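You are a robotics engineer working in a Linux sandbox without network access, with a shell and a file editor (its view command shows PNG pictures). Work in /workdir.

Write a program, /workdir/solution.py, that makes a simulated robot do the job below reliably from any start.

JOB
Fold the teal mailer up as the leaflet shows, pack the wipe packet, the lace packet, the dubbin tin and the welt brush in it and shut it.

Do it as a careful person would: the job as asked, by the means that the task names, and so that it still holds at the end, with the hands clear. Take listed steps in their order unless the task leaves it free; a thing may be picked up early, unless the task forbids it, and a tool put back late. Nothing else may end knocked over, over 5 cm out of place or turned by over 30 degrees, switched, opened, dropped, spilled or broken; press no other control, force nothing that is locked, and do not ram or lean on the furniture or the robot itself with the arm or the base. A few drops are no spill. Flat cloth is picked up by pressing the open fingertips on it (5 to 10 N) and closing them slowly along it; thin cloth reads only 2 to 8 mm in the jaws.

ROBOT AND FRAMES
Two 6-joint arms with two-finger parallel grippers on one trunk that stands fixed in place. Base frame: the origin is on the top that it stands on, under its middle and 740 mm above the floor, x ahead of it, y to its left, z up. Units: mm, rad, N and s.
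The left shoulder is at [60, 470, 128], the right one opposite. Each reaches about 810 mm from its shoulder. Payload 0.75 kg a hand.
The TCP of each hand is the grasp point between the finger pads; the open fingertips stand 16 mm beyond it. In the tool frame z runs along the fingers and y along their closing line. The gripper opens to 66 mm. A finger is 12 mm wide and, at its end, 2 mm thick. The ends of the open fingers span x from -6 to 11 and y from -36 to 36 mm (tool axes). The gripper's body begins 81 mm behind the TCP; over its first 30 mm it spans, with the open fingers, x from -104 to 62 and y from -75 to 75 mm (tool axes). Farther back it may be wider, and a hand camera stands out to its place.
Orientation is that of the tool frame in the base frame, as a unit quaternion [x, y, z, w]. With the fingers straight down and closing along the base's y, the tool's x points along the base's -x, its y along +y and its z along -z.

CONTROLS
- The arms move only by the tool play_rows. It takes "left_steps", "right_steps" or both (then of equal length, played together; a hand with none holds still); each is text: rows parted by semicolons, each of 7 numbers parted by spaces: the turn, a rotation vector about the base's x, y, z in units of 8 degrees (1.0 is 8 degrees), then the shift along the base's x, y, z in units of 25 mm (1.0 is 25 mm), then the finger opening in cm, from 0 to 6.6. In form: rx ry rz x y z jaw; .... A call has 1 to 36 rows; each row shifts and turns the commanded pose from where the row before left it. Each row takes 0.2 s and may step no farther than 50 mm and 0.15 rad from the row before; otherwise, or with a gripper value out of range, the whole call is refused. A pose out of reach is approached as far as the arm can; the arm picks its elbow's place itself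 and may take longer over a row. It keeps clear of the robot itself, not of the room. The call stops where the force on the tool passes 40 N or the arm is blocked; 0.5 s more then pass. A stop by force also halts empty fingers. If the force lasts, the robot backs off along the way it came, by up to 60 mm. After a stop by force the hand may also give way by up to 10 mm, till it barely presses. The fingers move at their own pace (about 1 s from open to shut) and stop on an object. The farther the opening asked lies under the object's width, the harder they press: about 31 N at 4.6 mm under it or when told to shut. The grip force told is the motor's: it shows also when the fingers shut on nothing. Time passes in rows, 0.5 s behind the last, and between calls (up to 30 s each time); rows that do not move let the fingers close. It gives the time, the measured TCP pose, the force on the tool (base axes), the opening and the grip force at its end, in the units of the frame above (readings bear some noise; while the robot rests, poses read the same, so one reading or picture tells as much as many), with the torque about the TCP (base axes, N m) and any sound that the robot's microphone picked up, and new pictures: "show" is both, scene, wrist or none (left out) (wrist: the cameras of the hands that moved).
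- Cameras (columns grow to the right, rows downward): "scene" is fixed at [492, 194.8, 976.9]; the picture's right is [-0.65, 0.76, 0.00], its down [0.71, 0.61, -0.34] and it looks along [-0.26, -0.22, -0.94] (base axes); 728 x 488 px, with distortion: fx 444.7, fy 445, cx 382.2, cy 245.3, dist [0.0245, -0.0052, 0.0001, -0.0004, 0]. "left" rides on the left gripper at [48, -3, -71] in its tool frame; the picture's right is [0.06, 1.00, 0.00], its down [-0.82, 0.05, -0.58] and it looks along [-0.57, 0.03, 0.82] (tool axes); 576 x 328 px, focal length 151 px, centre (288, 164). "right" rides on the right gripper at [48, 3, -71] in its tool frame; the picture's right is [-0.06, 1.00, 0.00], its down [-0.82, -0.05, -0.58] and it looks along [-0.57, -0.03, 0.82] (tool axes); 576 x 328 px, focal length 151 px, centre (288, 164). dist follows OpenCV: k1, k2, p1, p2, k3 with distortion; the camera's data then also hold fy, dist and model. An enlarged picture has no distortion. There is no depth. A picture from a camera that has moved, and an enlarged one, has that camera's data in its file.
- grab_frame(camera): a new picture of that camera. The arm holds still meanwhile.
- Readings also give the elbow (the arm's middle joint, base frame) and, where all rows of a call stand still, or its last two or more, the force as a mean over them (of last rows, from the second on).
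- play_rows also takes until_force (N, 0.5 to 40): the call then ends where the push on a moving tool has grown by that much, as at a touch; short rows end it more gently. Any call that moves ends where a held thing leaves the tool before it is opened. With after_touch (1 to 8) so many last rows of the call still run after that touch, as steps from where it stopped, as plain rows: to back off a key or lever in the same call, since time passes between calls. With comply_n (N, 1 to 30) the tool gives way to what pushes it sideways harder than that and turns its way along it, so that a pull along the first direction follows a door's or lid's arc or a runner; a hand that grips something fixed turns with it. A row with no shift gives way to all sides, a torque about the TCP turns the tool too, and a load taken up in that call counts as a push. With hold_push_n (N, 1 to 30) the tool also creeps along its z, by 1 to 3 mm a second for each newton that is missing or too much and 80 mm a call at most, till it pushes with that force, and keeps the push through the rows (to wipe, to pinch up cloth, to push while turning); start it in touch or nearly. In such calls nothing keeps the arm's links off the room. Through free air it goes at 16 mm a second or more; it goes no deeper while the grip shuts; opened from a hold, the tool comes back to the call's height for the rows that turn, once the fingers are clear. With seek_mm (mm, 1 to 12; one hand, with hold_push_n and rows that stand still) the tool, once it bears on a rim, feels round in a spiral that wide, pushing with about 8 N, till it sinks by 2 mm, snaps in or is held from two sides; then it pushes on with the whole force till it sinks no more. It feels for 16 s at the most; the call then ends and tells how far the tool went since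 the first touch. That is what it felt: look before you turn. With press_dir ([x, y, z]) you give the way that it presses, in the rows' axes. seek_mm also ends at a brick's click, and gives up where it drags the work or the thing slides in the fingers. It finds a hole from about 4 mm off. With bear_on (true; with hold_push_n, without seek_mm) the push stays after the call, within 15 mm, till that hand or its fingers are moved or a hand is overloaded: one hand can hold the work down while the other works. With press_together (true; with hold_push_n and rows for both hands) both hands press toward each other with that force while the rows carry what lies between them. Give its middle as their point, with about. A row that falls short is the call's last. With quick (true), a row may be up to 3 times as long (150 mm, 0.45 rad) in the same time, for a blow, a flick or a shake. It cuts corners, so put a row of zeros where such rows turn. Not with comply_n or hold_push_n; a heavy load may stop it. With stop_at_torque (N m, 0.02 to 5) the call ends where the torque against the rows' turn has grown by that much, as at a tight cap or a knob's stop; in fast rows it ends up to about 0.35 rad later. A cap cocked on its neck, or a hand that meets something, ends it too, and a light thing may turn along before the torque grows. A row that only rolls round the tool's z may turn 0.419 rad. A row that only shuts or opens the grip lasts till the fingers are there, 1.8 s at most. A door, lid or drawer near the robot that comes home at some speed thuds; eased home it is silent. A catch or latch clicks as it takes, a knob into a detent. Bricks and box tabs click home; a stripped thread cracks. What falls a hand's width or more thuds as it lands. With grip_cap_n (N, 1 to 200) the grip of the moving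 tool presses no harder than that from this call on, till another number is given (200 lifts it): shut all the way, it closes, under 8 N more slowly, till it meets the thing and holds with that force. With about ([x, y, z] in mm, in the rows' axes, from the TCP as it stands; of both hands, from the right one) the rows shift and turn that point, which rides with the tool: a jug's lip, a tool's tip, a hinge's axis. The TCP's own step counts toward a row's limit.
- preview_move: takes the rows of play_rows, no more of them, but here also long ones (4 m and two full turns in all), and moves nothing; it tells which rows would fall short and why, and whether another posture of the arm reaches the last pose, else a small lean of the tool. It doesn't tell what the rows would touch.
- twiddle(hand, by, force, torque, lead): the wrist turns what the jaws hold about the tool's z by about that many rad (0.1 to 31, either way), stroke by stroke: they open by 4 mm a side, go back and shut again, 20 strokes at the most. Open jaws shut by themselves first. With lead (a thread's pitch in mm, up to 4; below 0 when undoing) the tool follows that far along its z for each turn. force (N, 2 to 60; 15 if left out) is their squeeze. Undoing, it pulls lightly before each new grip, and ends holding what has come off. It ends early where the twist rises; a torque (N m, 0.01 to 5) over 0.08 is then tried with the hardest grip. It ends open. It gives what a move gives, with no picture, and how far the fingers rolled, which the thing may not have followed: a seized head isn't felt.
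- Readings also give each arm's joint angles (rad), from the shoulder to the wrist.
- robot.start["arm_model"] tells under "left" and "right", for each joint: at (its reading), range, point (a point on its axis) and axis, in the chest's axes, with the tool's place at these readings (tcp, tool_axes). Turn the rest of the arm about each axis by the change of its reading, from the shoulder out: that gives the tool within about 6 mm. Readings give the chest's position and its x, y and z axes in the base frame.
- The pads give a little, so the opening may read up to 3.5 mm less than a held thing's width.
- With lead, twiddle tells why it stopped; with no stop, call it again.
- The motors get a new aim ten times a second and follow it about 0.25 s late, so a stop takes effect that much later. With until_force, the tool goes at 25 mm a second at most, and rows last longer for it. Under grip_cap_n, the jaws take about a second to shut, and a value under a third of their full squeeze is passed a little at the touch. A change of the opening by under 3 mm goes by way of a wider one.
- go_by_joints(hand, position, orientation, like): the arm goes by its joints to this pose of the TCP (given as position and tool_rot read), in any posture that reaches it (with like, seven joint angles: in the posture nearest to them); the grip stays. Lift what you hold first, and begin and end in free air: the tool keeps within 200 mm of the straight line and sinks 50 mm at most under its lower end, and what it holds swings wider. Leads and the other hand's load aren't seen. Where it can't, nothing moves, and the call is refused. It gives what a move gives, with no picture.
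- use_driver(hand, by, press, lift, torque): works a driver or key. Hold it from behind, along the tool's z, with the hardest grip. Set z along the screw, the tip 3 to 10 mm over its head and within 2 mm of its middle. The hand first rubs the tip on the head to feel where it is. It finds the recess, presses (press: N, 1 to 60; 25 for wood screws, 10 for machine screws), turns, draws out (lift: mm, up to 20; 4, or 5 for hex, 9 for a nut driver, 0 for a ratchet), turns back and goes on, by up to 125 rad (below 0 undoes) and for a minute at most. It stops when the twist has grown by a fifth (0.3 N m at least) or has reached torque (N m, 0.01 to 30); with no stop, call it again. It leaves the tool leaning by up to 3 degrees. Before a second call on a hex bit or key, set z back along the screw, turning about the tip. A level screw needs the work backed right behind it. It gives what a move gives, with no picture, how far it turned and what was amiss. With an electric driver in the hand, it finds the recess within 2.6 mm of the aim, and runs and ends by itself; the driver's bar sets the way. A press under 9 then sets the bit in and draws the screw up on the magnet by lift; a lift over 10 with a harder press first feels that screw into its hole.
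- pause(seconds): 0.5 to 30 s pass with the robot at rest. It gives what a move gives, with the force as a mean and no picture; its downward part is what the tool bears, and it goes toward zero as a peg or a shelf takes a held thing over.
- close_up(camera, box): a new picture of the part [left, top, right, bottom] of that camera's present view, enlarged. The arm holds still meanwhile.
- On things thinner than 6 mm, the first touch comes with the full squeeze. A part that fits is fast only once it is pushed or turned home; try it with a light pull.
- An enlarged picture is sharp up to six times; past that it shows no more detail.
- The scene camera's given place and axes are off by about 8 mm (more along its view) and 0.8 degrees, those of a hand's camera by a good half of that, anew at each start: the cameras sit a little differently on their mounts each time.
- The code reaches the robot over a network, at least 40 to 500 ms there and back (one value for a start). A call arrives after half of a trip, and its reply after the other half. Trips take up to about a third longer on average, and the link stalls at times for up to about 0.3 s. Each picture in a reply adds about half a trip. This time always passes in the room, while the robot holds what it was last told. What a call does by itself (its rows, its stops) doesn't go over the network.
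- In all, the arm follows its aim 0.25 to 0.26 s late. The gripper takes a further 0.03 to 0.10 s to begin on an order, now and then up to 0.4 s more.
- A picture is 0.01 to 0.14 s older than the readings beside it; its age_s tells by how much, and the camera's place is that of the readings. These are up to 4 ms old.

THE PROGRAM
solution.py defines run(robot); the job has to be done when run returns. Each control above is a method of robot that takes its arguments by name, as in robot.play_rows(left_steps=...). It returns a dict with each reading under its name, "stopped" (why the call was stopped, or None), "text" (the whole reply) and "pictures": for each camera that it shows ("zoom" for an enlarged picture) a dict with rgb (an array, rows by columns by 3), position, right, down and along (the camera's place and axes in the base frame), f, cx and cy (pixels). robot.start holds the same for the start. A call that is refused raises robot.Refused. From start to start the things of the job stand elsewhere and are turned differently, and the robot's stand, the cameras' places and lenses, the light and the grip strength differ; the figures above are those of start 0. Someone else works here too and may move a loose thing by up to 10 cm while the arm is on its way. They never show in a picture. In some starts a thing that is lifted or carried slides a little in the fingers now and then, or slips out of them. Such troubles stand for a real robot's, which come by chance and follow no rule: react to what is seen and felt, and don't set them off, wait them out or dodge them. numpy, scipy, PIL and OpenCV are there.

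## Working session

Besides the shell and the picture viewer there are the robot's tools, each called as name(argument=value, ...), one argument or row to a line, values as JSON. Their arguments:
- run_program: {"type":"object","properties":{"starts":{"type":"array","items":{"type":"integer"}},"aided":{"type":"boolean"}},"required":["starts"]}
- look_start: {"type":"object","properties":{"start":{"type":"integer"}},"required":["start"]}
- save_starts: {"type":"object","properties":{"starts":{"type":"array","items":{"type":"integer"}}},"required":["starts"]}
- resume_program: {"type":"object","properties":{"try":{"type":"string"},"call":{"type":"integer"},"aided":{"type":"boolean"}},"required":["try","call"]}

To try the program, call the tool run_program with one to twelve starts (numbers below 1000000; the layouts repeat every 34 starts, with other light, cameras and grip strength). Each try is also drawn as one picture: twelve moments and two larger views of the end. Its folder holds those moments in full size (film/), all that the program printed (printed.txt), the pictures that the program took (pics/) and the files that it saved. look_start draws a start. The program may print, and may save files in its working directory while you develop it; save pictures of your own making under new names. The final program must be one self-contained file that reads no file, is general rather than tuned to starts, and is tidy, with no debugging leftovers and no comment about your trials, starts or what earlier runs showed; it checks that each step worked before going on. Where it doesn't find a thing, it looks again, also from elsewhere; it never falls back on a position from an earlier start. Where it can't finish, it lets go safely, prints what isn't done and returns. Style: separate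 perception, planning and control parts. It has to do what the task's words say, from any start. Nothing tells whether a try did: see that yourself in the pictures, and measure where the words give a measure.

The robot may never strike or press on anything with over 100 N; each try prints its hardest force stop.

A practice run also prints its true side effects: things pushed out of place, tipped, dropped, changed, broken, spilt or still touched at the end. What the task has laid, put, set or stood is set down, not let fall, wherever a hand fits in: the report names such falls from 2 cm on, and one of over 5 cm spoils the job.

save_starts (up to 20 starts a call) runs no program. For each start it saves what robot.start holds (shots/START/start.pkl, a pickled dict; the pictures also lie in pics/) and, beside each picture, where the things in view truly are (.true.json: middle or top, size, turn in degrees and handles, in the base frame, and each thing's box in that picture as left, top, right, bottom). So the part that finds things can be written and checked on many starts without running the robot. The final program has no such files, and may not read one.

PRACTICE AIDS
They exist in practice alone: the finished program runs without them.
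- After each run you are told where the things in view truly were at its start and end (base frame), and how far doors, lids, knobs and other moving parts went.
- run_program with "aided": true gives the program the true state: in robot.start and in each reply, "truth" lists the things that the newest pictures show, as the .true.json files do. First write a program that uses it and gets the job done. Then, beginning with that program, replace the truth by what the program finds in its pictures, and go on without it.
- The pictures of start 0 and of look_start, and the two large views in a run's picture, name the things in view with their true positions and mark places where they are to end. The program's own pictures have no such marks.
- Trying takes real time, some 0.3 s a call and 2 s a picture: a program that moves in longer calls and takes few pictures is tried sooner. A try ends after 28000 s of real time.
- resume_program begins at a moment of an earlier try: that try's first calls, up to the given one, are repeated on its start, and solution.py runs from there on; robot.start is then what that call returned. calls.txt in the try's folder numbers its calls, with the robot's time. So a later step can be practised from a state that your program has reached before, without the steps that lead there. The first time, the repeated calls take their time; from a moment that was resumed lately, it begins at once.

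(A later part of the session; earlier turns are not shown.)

```bash
cd /workdir; ls -la . src old tools
```

```text
.:
total 160
drwxr-xr-x 10 agent agent  4096 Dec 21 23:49 .
drwxr-xr-x 22 root  root   4096 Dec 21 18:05 ..
-rw-r--r--  1 agent agent    90 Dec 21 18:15 build.py
-rw-r--r--  1 agent agent  9638 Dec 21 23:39 ctl.py
-rw-r--r--  1 agent agent  3287 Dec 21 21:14 dev.py
-rw-r--r--  1 agent agent   353 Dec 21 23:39 e.py
-rw-r--r--  1 agent agent  1864 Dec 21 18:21 kin.py
-rwxr-xr-x  1 agent agent    76 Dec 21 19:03 lg
-rw-r--r--  1 agent agent  2425 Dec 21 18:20 lib0.py
-rwxr-xr-x  1 agent agent   128 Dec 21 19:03 mk
-rw-r--r--  1 agent agent  8357 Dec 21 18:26 model.py
drwxr-xr-x  2 agent agent  4096 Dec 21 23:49 old
drwxr-xr-x  2 agent agent  4096 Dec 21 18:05 pics
drwxr-xr-x 58 agent agent  4096 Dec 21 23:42 runs
drwxr-xr-x 36 agent agent  4096 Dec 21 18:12 shots
-rw-r--r--  1 agent agent 38647 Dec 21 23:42 solution.py
drwxr-xr-x  2 agent agent  4096 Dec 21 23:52 src
drwxr-xr-x  3 agent agent  4096 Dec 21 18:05 start0
-rw-r--r--  1 agent agent 15143 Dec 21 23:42 steps.py
drwxr-xr-x  2 agent agent  4096 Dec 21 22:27 tools
drwxr-xr-x  2 agent agent  4096 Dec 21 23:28 view

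old:
total 60
drwxr-xr-x  2 agent agent  4096 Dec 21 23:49 .
drwxr-xr-x 10 agent agent  4096 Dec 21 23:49 ..
-rw-r--r--  1 agent agent  9638 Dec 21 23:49 ctl.py
-rw-r--r--  1 agent agent  3287 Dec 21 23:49 dev.py
-rw-r--r--  1 agent agent   353 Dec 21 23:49 e.py
-rw-r--r--  1 agent agent  1864 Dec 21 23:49 kin.py
-rw-r--r--  1 agent agent  8357 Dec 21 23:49 model.py
-rw-r--r--  1 agent agent 15143 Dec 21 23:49 steps.py

src:
total 48
drwxr-xr-x  2 agent agent  4096 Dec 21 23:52 .
drwxr-xr-x 10 agent agent  4096 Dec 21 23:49 ..
-rw-r--r--  1 agent agent  3119 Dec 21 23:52 1_geometry.py
-rw-r--r--  1 agent agent  5042 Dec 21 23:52 2_model.py
-rw-r--r--  1 agent agent 11954 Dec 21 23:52 3_perception.py
-rw-r--r--  1 agent agent 14522 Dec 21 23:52 5_control.py

tools:
total 68
drwxr-xr-x  2 agent agent 4096 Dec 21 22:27 .
drwxr-xr-x 10 agent agent 4096 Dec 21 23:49 ..
-rw-r--r--  1 agent agent 4644 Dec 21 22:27 dry.py
-rw-r--r--  1 agent agent 1574 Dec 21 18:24 fric.py
-rw-r--r--  1 agent agent 1024 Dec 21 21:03 lay.py
-rw-r--r--  1 agent agent  586 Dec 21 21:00 mast.py
-rw-r--r--  1 agent agent  827 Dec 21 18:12 mont.py
-rw-r--r--  1 agent agent  824 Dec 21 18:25 rect.py
-rw-r--r--  1 agent agent  998 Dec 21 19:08 sag.py
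-rw-r--r--  1 agent agent  597 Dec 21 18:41 stiff.py
-rw-r--r--  1 agent agent  394 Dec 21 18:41 stiff2.py
-rw-r--r--  1 agent agent  486 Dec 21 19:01 stiff3.py
-rw-r--r--  1 agent agent 1612 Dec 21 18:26 t1.py
-rw-r--r--  1 agent agent 2215 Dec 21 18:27 t2.py
-rw-r--r--  1 agent agent 1986 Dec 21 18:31 t3.py
-rw-r--r--  1 agent agent  971 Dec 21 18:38 t4.py
```

```bash
cd /workdir; cat src/1_geometry.py src/2_model.py
```

```text
"""Fold a roll-end mailer from its flat blank, pack four things in it and shut it.

Parts: geometry, the mailer's model, perception, arm control, planning, and the job's steps.
Lengths are in mm, forces in N, crease angles in degrees, joint angles in rad.
"""
from dataclasses import dataclass, replace

import cv2
import numpy as np
from scipy.spatial.transform import Rotation

# ======================================================================================
# Geometry
# ======================================================================================

LEFT, RIGHT = 1, -1
SIDES = (LEFT, RIGHT)
HAND = {LEFT: "left", RIGHT: "right"}
EX, EY, UP = np.eye(3)


class Trouble(Exception):
    """A step did not go as planned; it may be tried again."""


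def sind(angle):
    return np.sin(np.radians(angle))


def cosd(angle):
    return np.cos(np.radians(angle))


def unit(v):
    v = np.asarray(v, float)
    return v / np.maximum(np.linalg.norm(v, axis=-1, keepdims=True), 1e-9)


def turn(axis, angle):
    """The rotation by `angle` rad about a unit axis."""
    x, y, z = axis
    cross = np.array([[0, -z, y], [z, 0, -x], [-y, x, 0]])
    return np.eye(3) + np.sin(angle) * cross + (1 - np.cos(angle)) * cross @ cross


def rotvec(R):
    return Rotation.from_matrix(R).as_rotvec()


def pose(p=(0, 0, 0), R=np.eye(3)):
    T = np.eye(4)
    T[:3, :3], T[:3, 3] = R, p
    return T


def hinged(point, axis, angle):
    """The motion that turns by `angle` rad about the line through `point`."""
    R = turn(axis, angle)
    return pose(point - R @ point, R)


def planar(x, y, yaw):
    return pose([x, y, 0], turn(UP, yaw))


def yaw_of(T):
    return np.arctan2(T[1, 0], T[0, 0])


def twist(x):
    return pose(x[:3], turn(unit(x[3:6]), np.linalg.norm(x[3:6])))


def inverse(T):
    return pose(-T[:3, :3].T @ T[:3, 3], T[:3, :3].T)


def put(T, points):
    return np.asarray(points, float) @ T[:3, :3].T + T[:3, 3]


def blend(A, B, t):
    """The pose at the fraction t of the straight way from A to B."""
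    spin = rotvec(B[:3, :3] @ A[:3, :3].T)
    return pose(A[:3, 3] + (B[:3, 3] - A[:3, 3]) * t, turn(unit(spin), np.linalg.norm(spin) * t) @ A[:3, :3])


def frame(z, y):
    """Axes with the given z, and y as near to the given one as it can be."""
    z = unit(z)
    y = unit(y - z * np.dot(y, z))
    return np.c_[np.cross(y, z), y, z]


def robust_step(residuals, x, sigma, scale, weight=1.0):
    """One Gauss-Newton step that discounts residuals beyond `scale`; x has a zero-mean prior of width sigma.

    Returns the new x, the residuals there and the covariance of x.
    """
    r = residuals(x)
    J = np.array([(residuals(x + 0.01 * e) - r) / 0.01 for e in np.diag(sigma)]).T.reshape(len(r), len(x))
    step = np.zeros(len(x))
    for width in scale * np.array([3, 3, 1, 1, 1, 1]):
        w = weight / (1 + ((r + J @ step) / width) ** 2)
        information = J.T @ (J * w[:, None]) + np.eye(len(x))
        step = -np.linalg.solve(information, J.T @ (w * r) + x / sigma)
    return x + step * sigma, r + J @ step, np.linalg.inv(information) * np.outer(sigma, sigma)


# ======================================================================================
# The mailer's model
#
# Its frame lies under the middle of its floor: X runs toward the front wall, Y to the
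# robot's left. A name that ends in + or - is the panel on the +Y or -Y side.
# ======================================================================================

CARD = 3.0
FRONT, BACK, LID, TUCK = 59.0, -59.0, -120.4, -235.0  # X of the creases on the flat blank
EAR, OUTER, TOP, INNER, WING = 95.0, 98.2, 159.4, 166.1, 87.6  # Y of the creases on the + side
SIGN = {LEFT: "+", RIGHT: "-"}


@dataclass
class Panel:
    parent: str
    pivot: np.ndarray
    axis: np.ndarray
    outline: np.ndarray


def cut_blank():
    panels = {}

    def add(name, parent, pivot, axis, outline):
        panels[name] = Panel(parent, np.array([*pivot, CARD / 2]), axis, np.array(outline, float))

    def add_whole(name, parent, x, axis, half):
        add(name, parent, (x, 0), axis, half + [(a, -b) for a, b in half[::-1]])

    notch = [(119.7 - 11 * sind(a), 11 * cosd(a)) for a in (0, 30, 60, 89)]
    add_whole("floor", "", 0, EY, [(FRONT, OUTER), (BACK, OUTER)])
    add_whole("front", "floor", FRONT, -EY, [(FRONT, EAR), (119.7, EAR)] + notch)
    add_whole("back", "floor", BACK, EY, [(BACK, EAR), (LID, EAR)])
    add_whole("lid", "back", LID, EY, [(LID, WING), (TUCK, WING)])
    add_whole("tuck", "lid", TUCK, EY, [(TUCK, 82.3), (-268, 82.3), (-279, 79.4), (-287, 71.3), (-290, 60.3)])

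    def both_ends(half):
        return half + [(-a, b) for a, b in half[::-1]]

    ear = [(62.5, EAR), (118.2, EAR), (116, 124.8), (101.9, 149.4), (66.5, 149.4), (62.5, 145.4)]
    inner = [(56.4, INNER), (53.3, 224.4), (42, 224.4), (40, 226), (22, 226), (20, 224.4)]
    wing = [(-123.3, WING), (-228, WING), (-210, 138.6), (-171.3, 138.6), (-149, 125.5), (-135, 113), (-126, 100)]
    for side, sign in SIGN.items():
        for name, parent, y, outline in (
            ("front ear", "front", EAR, ear),
            ("back ear", "back", EAR, [(-a, b) for a, b in ear]),
            ("outer", "floor", OUTER, both_ends([(FRONT, OUTER), (60.4, 104), (60.4, TOP)])),
            ("top", "outer" + sign, TOP, both_ends([(56.4, TOP), (56.4, INNER)])),
            ("inner", "top" + sign, INNER, both_ends(inner)),
            ("wing", "lid", WING, wing),
        ):
            add(name + sign, parent, (0, side * y), side * EX, [(a, side * b) for a, b in outline])
    return panels


PANELS = cut_blank()
INDEX = {name: i for i, name in enumerate(PANELS)}


def fold(angles):
    """The placement of each panel, in the order of PANELS, for the given crease angles."""
    placed = np.tile(np.eye(4), (len(PANELS), 1, 1))
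    for i, (name, panel) in enumerate(PANELS.items()):
        if panel.parent:
            placed[i] = placed[INDEX[panel.parent]] @ hinged(panel.pivot, panel.axis, np.radians(angles.get(name, 0)))
    return placed


def outside(name, angles, X, Y):
    """Where the blank's point (X, Y) lies on the outer face of a panel, and the normal that points away from it."""
    T = fold(angles)[INDEX[name]]
    return put(T, [X, Y, 0]), -T[:3, 2]


def carried_by(names):
    """Which panels move with the creases of the named ones."""
    moved = set(names)
    for name, panel in PANELS.items():
        if panel.parent in moved:
            moved.add(name)
    return np.array([name in moved for name in PANELS])


def draw_blank():
    """The flat blank at 2 pixels a mm, each pixel holding its panel's index, or -1."""
    chart = np.full((1300, 1300), -1, np.int16)
    for i, panel in enumerate(PANELS.values()):
        cv2.fillPoly(chart, [np.int32(np.round((panel.outline * 2 + 650) * 16))], i, shift=4)
    return chart


CHART = draw_blank()


def panel_at(xy):
    cell = np.clip(xy * 2 + 650.5, 0, 1299).astype(int)
    return CHART[cell[..., 1], cell[..., 0]]


@dataclass
class Samples:
    """Points along the panels' outlines, on the flat blank."""

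    panel: np.ndarray
    xy: np.ndarray
    tangent: np.ndarray
    outward: np.ndarray
    crease: np.ndarray


def sample_outlines(step=4.0):
    rows = []
    for i, panel in enumerate(PANELS.values()):
        corners, following = panel.outline, np.roll(panel.outline, -1, 0)
        winding = np.sign((corners[:, 0] * following[:, 1] - corners[:, 1] * following[:, 0]).sum())
        for a, b in zip(corners, following):
            count, tangent = int(np.linalg.norm(b - a) / step), unit(b - a)
            outward = winding * np.array([tangent[1], -tangent[0]])
            for xy in a + (b - a) * (np.arange(count)[:, None] + 0.5) / max(count, 1):
                neighbour = panel_at(xy + outward)
                if neighbour < i or neighbour < 0:  # a crease is sampled once, with the panel that it carries
                    rows.append([i, *xy, *tangent, 0, *outward, 0, neighbour >= 0])
    rows = np.array(rows)
    return Samples(rows[:, 0].astype(int), rows[:, 1:3], rows[:, 3:6], rows[:, 6:9], rows[:, 9] > 0)


SAMPLES = sample_outlines()
```

```bash
cd /workdir; cat src/3_perception.py
```

```text
# ======================================================================================
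# Perception: pictures, and the mailer in them
# ======================================================================================

TEAL = 0.13  # (green - red) / (green + red) above which a pixel is taken for the card
WOOD = -0.04  # and below which it is taken for the table


def tealness(rgb):
    return (rgb[..., 1] - rgb[..., 0]) / (rgb[..., 1] + rgb[..., 0] + 20)


def told_pose(picture):
    axes = np.c_[picture["right"], picture["down"], picture["along"]]
    return pose(picture["position"], Rotation.from_matrix(axes).as_matrix())


class View:
    """A picture, with its lens and its camera's pose in the base frame."""

    def __init__(self, picture, correction=np.eye(4)):
        self.image = cv2.GaussianBlur(picture["rgb"].astype(np.float32), (0, 0), 0.8)
        self.teal = tealness(self.image)
        self.size = np.array(self.teal.shape[::-1])
        self.f = picture["f"]
        self.focal = np.array([self.f, picture.get("fy", self.f)])
        self.centre = np.array([picture["cx"], picture["cy"]]) - 0.5
        self.distortion = picture.get("dist", (0, 0))
        self.pose = correction @ told_pose(picture)

    def project(self, points, camera=None):
        """The pixels and depths of points; `camera` is the camera's pose in their frame, if not the base frame."""
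        camera = self.pose if camera is None else camera
        seen = (points - camera[:3, 3]) @ camera[:3, :3]
        xy = seen[..., :2] / np.maximum(seen[..., 2:], 1e-3)
        r2 = np.minimum((xy**2).sum(-1, keepdims=True), 3)
        return xy * (1 + self.distortion[0] * r2 + self.distortion[1] * r2**2) * self.focal + self.centre, seen[..., 2]

    def shows(self, pixels, depths):
        return (depths > 20) & (pixels > 3).all(-1) & (pixels < self.size - 4).all(-1)


def look_up(image, pixels):
    """The image's values at a table of pixels; zero outside it."""
    return cv2.remap(image, pixels.astype(np.float32), None, cv2.INTER_LINEAR)


def card_distance(placed, eye, points):
    """For each panel and point, how far from the eye the line of sight meets that panel, in units of the point's own distance."""
    eyes = np.einsum("kji,kj->ki", placed[:, :3, :3], eye - placed[:, :3, 3])[:, None]
    rays = (points - eye) @ placed[:, :3, :3]
    own = np.arange(len(placed))[:, None]
    nearest = np.full(rays.shape[:2], np.inf)
    for face in (0.3, CARD - 0.3):
        t = (face - eyes[..., 2]) / np.where(rays[..., 2] == 0, 1e-9, rays[..., 2])
        met = (t > 0) & (panel_at(eyes[..., :2] + rays[..., :2] * t[..., None]) == own)
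        nearest = np.minimum(nearest, np.where(met, t, np.inf))
    return nearest


class Edges:
    """Where a picture should change from the card's teal to the table or to the card's brown cut.

    `margin` is how far, in mm, no other panel may lie beyond an edge against the table.
    """

    def __init__(self, view, camera, placed, margin=1.5, panels=None):
        eye = camera[:3, 3]
        chosen = np.flatnonzero(np.ones(len(SAMPLES.panel)) if panels is None else panels[SAMPLES.panel])
        self.panel, crease = SAMPLES.panel[chosen], SAMPLES.crease[chosen]
        axes = placed[self.panel, :3, :3]
        upper = ((eye - placed[self.panel, :3, 3]) * axes[:, :, 2]).sum(1) > CARD / 2
        self.local = np.c_[SAMPLES.xy[chosen], np.where(crease, CARD / 2, upper * CARD), np.ones(len(chosen))]
        points = self.place(placed)
        ray = unit(points - eye)
        tangent, outward = (np.einsum("nij,nj->ni", axes, v[chosen]) for v in (SAMPLES.tangent, SAMPLES.outward))
        across = unit(np.cross(ray, tangent))
        facing = (across * outward).sum(1)
        across *= np.where(facing < 0, -1, 1)[:, None]
        cut = np.maximum(0, -(outward * ray).sum(1)) * CARD * ~crease
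        self.bulge = crease * CARD / 2

        distance = np.linalg.norm(points - eye, axis=1)
        met = card_distance(placed, eye, points + across * (self.bulge - 0.6)[:, None])
        met[self.panel, np.arange(len(chosen))] = np.inf
        visible = (1 - met.min(0)) * distance < 2.5
        clear = np.ones(len(chosen), bool)
        for gap in np.arange(1.5, margin + 0.1, 3):
            clear &= np.isinf(card_distance(placed, eye, points + across * (self.bulge + cut + gap)[:, None])).all(0)

        self.pixel, depth = view.project(points, camera)
        self.scale = view.f / np.maximum(depth, 1)  # pixels a mm
        along = view.project(points + tangent, camera)[0] - self.pixel
        self.normal = unit(np.c_[-along[:, 1], along[:, 0]])
        self.normal *= np.sign((self.normal * (view.project(points + across, camera)[0] - self.pixel)).sum(1))[:, None]
        self.clear = clear
        self.keep(visible & view.shows(self.pixel, depth) & (clear | (cut * self.scale > 1.2)))

    def keep(self, which):
        for name, value in vars(self).items():
            setattr(self, name, value[which])

    def place(self, placed):
        return np.einsum("nij,nj->ni", placed[self.panel, :3], self.local)

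    def profiles(self, image, offsets):
        """The image across each edge, at offsets in pixels."""
        steps = offsets + (self.bulge * self.scale)[:, None]
        return look_up(image, self.pixel[:, None] + self.normal[:, None] * steps[..., None])

    def match(self, view, reach):
        """Keep the edges that the picture shows within `reach` mm, and note where it does."""
        if not len(self.panel):
            self.found = self.pixel
            return
        limit = np.clip(reach * self.scale, 2.5, 70)[:, None]
        offsets = np.arange(-int(limit.max()) - 4, int(limit.max()) + 5)
        colours = self.profiles(view.image, offsets)
        teal, excess = tealness(colours), colours[..., 1] - colours[..., 0]

        def shifted(table, by):
            return np.roll(table, -by, 1)

        drop = shifted(excess, -1) - shifted(excess, 1)
        beyond = np.minimum.reduce([shifted(teal, by) for by in (1, 2, 3, 4)])
        good = (shifted(teal, -2) > TEAL) & (beyond < np.minimum(shifted(teal, -2) - 0.12, WOOD if reach > 2.6 else 0.15))
        good &= (drop >= shifted(drop, -1)) & (drop >= shifted(drop, 1)) & (drop > 4) & (np.abs(offsets) <= limit)
        merit = np.where(good, np.sqrt(np.abs(drop)) * (1.5 - np.abs(offsets) / limit), 0)
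        rows, best = np.arange(len(merit)), np.clip(merit.argmax(1), 1, len(offsets) - 2)
        before, peak, after = (drop[rows, best + by] for by in (-1, 0, 1))
        fraction = np.clip((before - after) / np.minimum(2 * (before - 2 * peak + after), -1e-6), -0.5, 0.5)
        self.found = self.pixel + self.normal * (offsets[best] + fraction)[:, None]
        self.keep(merit[rows, best] > 0)

    def misfit(self, view, camera, placed):
        return ((view.project(self.place(placed), camera)[0] - self.found) * self.normal).sum(1) / self.scale

    def support(self, view):
        """How many of the edges the picture bears out, less those that it gainsays."""
        if not len(self.panel):
            return 0.0
        teal = self.profiles(view.teal, np.maximum(self.scale, 0.8)[:, None] * np.arange(-4, 4.1))
        inner, outer = teal[:, :5].max(1), teal[:, 3:].min(1)
        seen = (inner > TEAL) & (outer < np.minimum(inner - 0.12, 0.15)) & (teal[:, :5].argmax(1) <= teal[:, 3:].argmin(1) + 3)
        return float(seen.sum() - (inner < WOOD).sum() - 0.5 * (~seen & (outer > TEAL)).sum())


@dataclass
class Fit:
    x: np.ndarray
    covariance: np.ndarray
    inliers: int


def fit_model(views, state, sigma, reach):
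    """Fit parameters, with a zero-mean prior of width sigma, to edges that lie up to `reach` mm off.

    state(x) gives the views' cameras in the mailer's frame, and the crease angles.
    """
    sigma = np.asarray(sigma, float)
    x = np.zeros(len(sigma))
    for span in [r for r in (30, 25, 18, 12, 8, 5, 3, 2, 1.5) if r <= reach]:
        cameras, angles = state(x)
        edges = [Edges(view, camera, fold(angles), 5 if span > 2.6 else 1.5) for view, camera in zip(views, cameras)]
        for view, found in zip(views, edges):
            found.match(view, span)

        def residuals(x):
            cameras, angles = state(x)
            placed = fold(angles)
            return np.concatenate([e.misfit(v, c, placed) for v, c, e in zip(views, cameras, edges)])

        x, misfit, covariance = robust_step(residuals, x, sigma, span / 5, 0.25 / max(span / 5, 0.5) ** 2)
    return Fit(x, covariance, int((np.abs(misfit) < 0.7).sum()))


def fit_camera(view, place):
    """The view's camera pose as told by the flat blank at `place`, with the fit that it rests on."""
    camera = inverse(place) @ view.pose
    arm = np.linalg.norm(camera[:3, 3])
    about = pose([0, 0, min(arm, 150)])  # errors of the hand turn the camera about a point ahead of it

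    def moved(x):
        return camera @ about @ twist(x) @ inverse(about)

    fit = fit_model([view], lambda x: ([moved(x)], {}), [14, 14, 14, 0.08, 0.08, 0.08], 30)
    return place @ moved(fit.x), about, fit


class Mailer:
    """What is known of the mailer: its place on the table and its crease angles."""

    def __init__(self):
        self.place = planar(250, 0, 0)
        self.angles = {name: 0.0 for name in PANELS}

    def search(self, view, span, yaw_span):
        """Find the mailer in one view, up to `span` mm and `yaw_span` degrees from its supposed place."""
        placed = fold(self.angles)
        for step, yaw_step in ((12, 5), (4, 1.5)):
            camera = inverse(self.place) @ view.pose
            ground = np.stack(np.meshgrid(np.arange(-330, 170, 10), np.arange(-270, 271, 10), [1.5]), -1).reshape(-1, 3)
            met = card_distance(placed, camera[:3, 3], ground).min(0)
            on = np.isfinite(met)
            shape = on.reshape(55, 50).astype(np.uint8)
            around = (cv2.dilate(shape, np.ones((7, 7))) > shape).ravel()
            points = np.r_[camera[:3, 3] + (ground[on] - camera[:3, 3]) * met[on, None], ground[around]]
            weights = np.r_[np.ones(on.sum()), -np.ones(around.sum())]
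            card = np.float32(view.teal > TEAL) - np.float32(view.teal < WOOD)
            offsets = np.arange(-span, span + 1, step)
            shifts = np.stack(np.meshgrid(offsets, offsets, [0]), -1).reshape(-1, 3)
            options = []
            for yaw in yaw_of(self.place) + np.radians(np.arange(-yaw_span, yaw_span + 0.1, yaw_step)):
                turned = planar(*self.place[:2, 3], yaw)
                score = look_up(card, view.project(put(turned, points) + shifts[:, None])[0]) @ weights
                options.append((score.max(), pose(shifts[score.argmax()]) @ turned))
            score, self.place = max(options, key=lambda option: option[0])
            span, yaw_span = step, yaw_step
        return score / len(weights)

    def refine(self, views, reach, slack):
        """Fit the place, and the angles named in `slack` (with how many degrees each may be off)."""

        def state(x):
            angles = dict(self.angles, **{name: self.angles[name] + d for name, d in zip(slack, x[3:])})
            return [inverse(self.place @ planar(*x[:3])) @ view.pose for view in views], angles

        fit = fit_model(views, state, [10, 10, 0.08, *slack.values()], reach)
        self.angles = state(fit.x)[1]
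        self.place = self.place @ planar(*fit.x[:3])
        return fit

    def choose(self, views, options):
        """Adopt that one of the given sets of angles which the views bear out best; return how well they do."""
        panels = carried_by(options[0])
        scores = []
        for option in options:
            placed = fold(dict(self.angles, **option))
            scores.append(sum(Edges(v, inverse(self.place) @ v.pose, placed, panels=panels).support(v) for v in views))
        self.angles.update(options[int(np.argmax(scores))])
        return max(scores)
```

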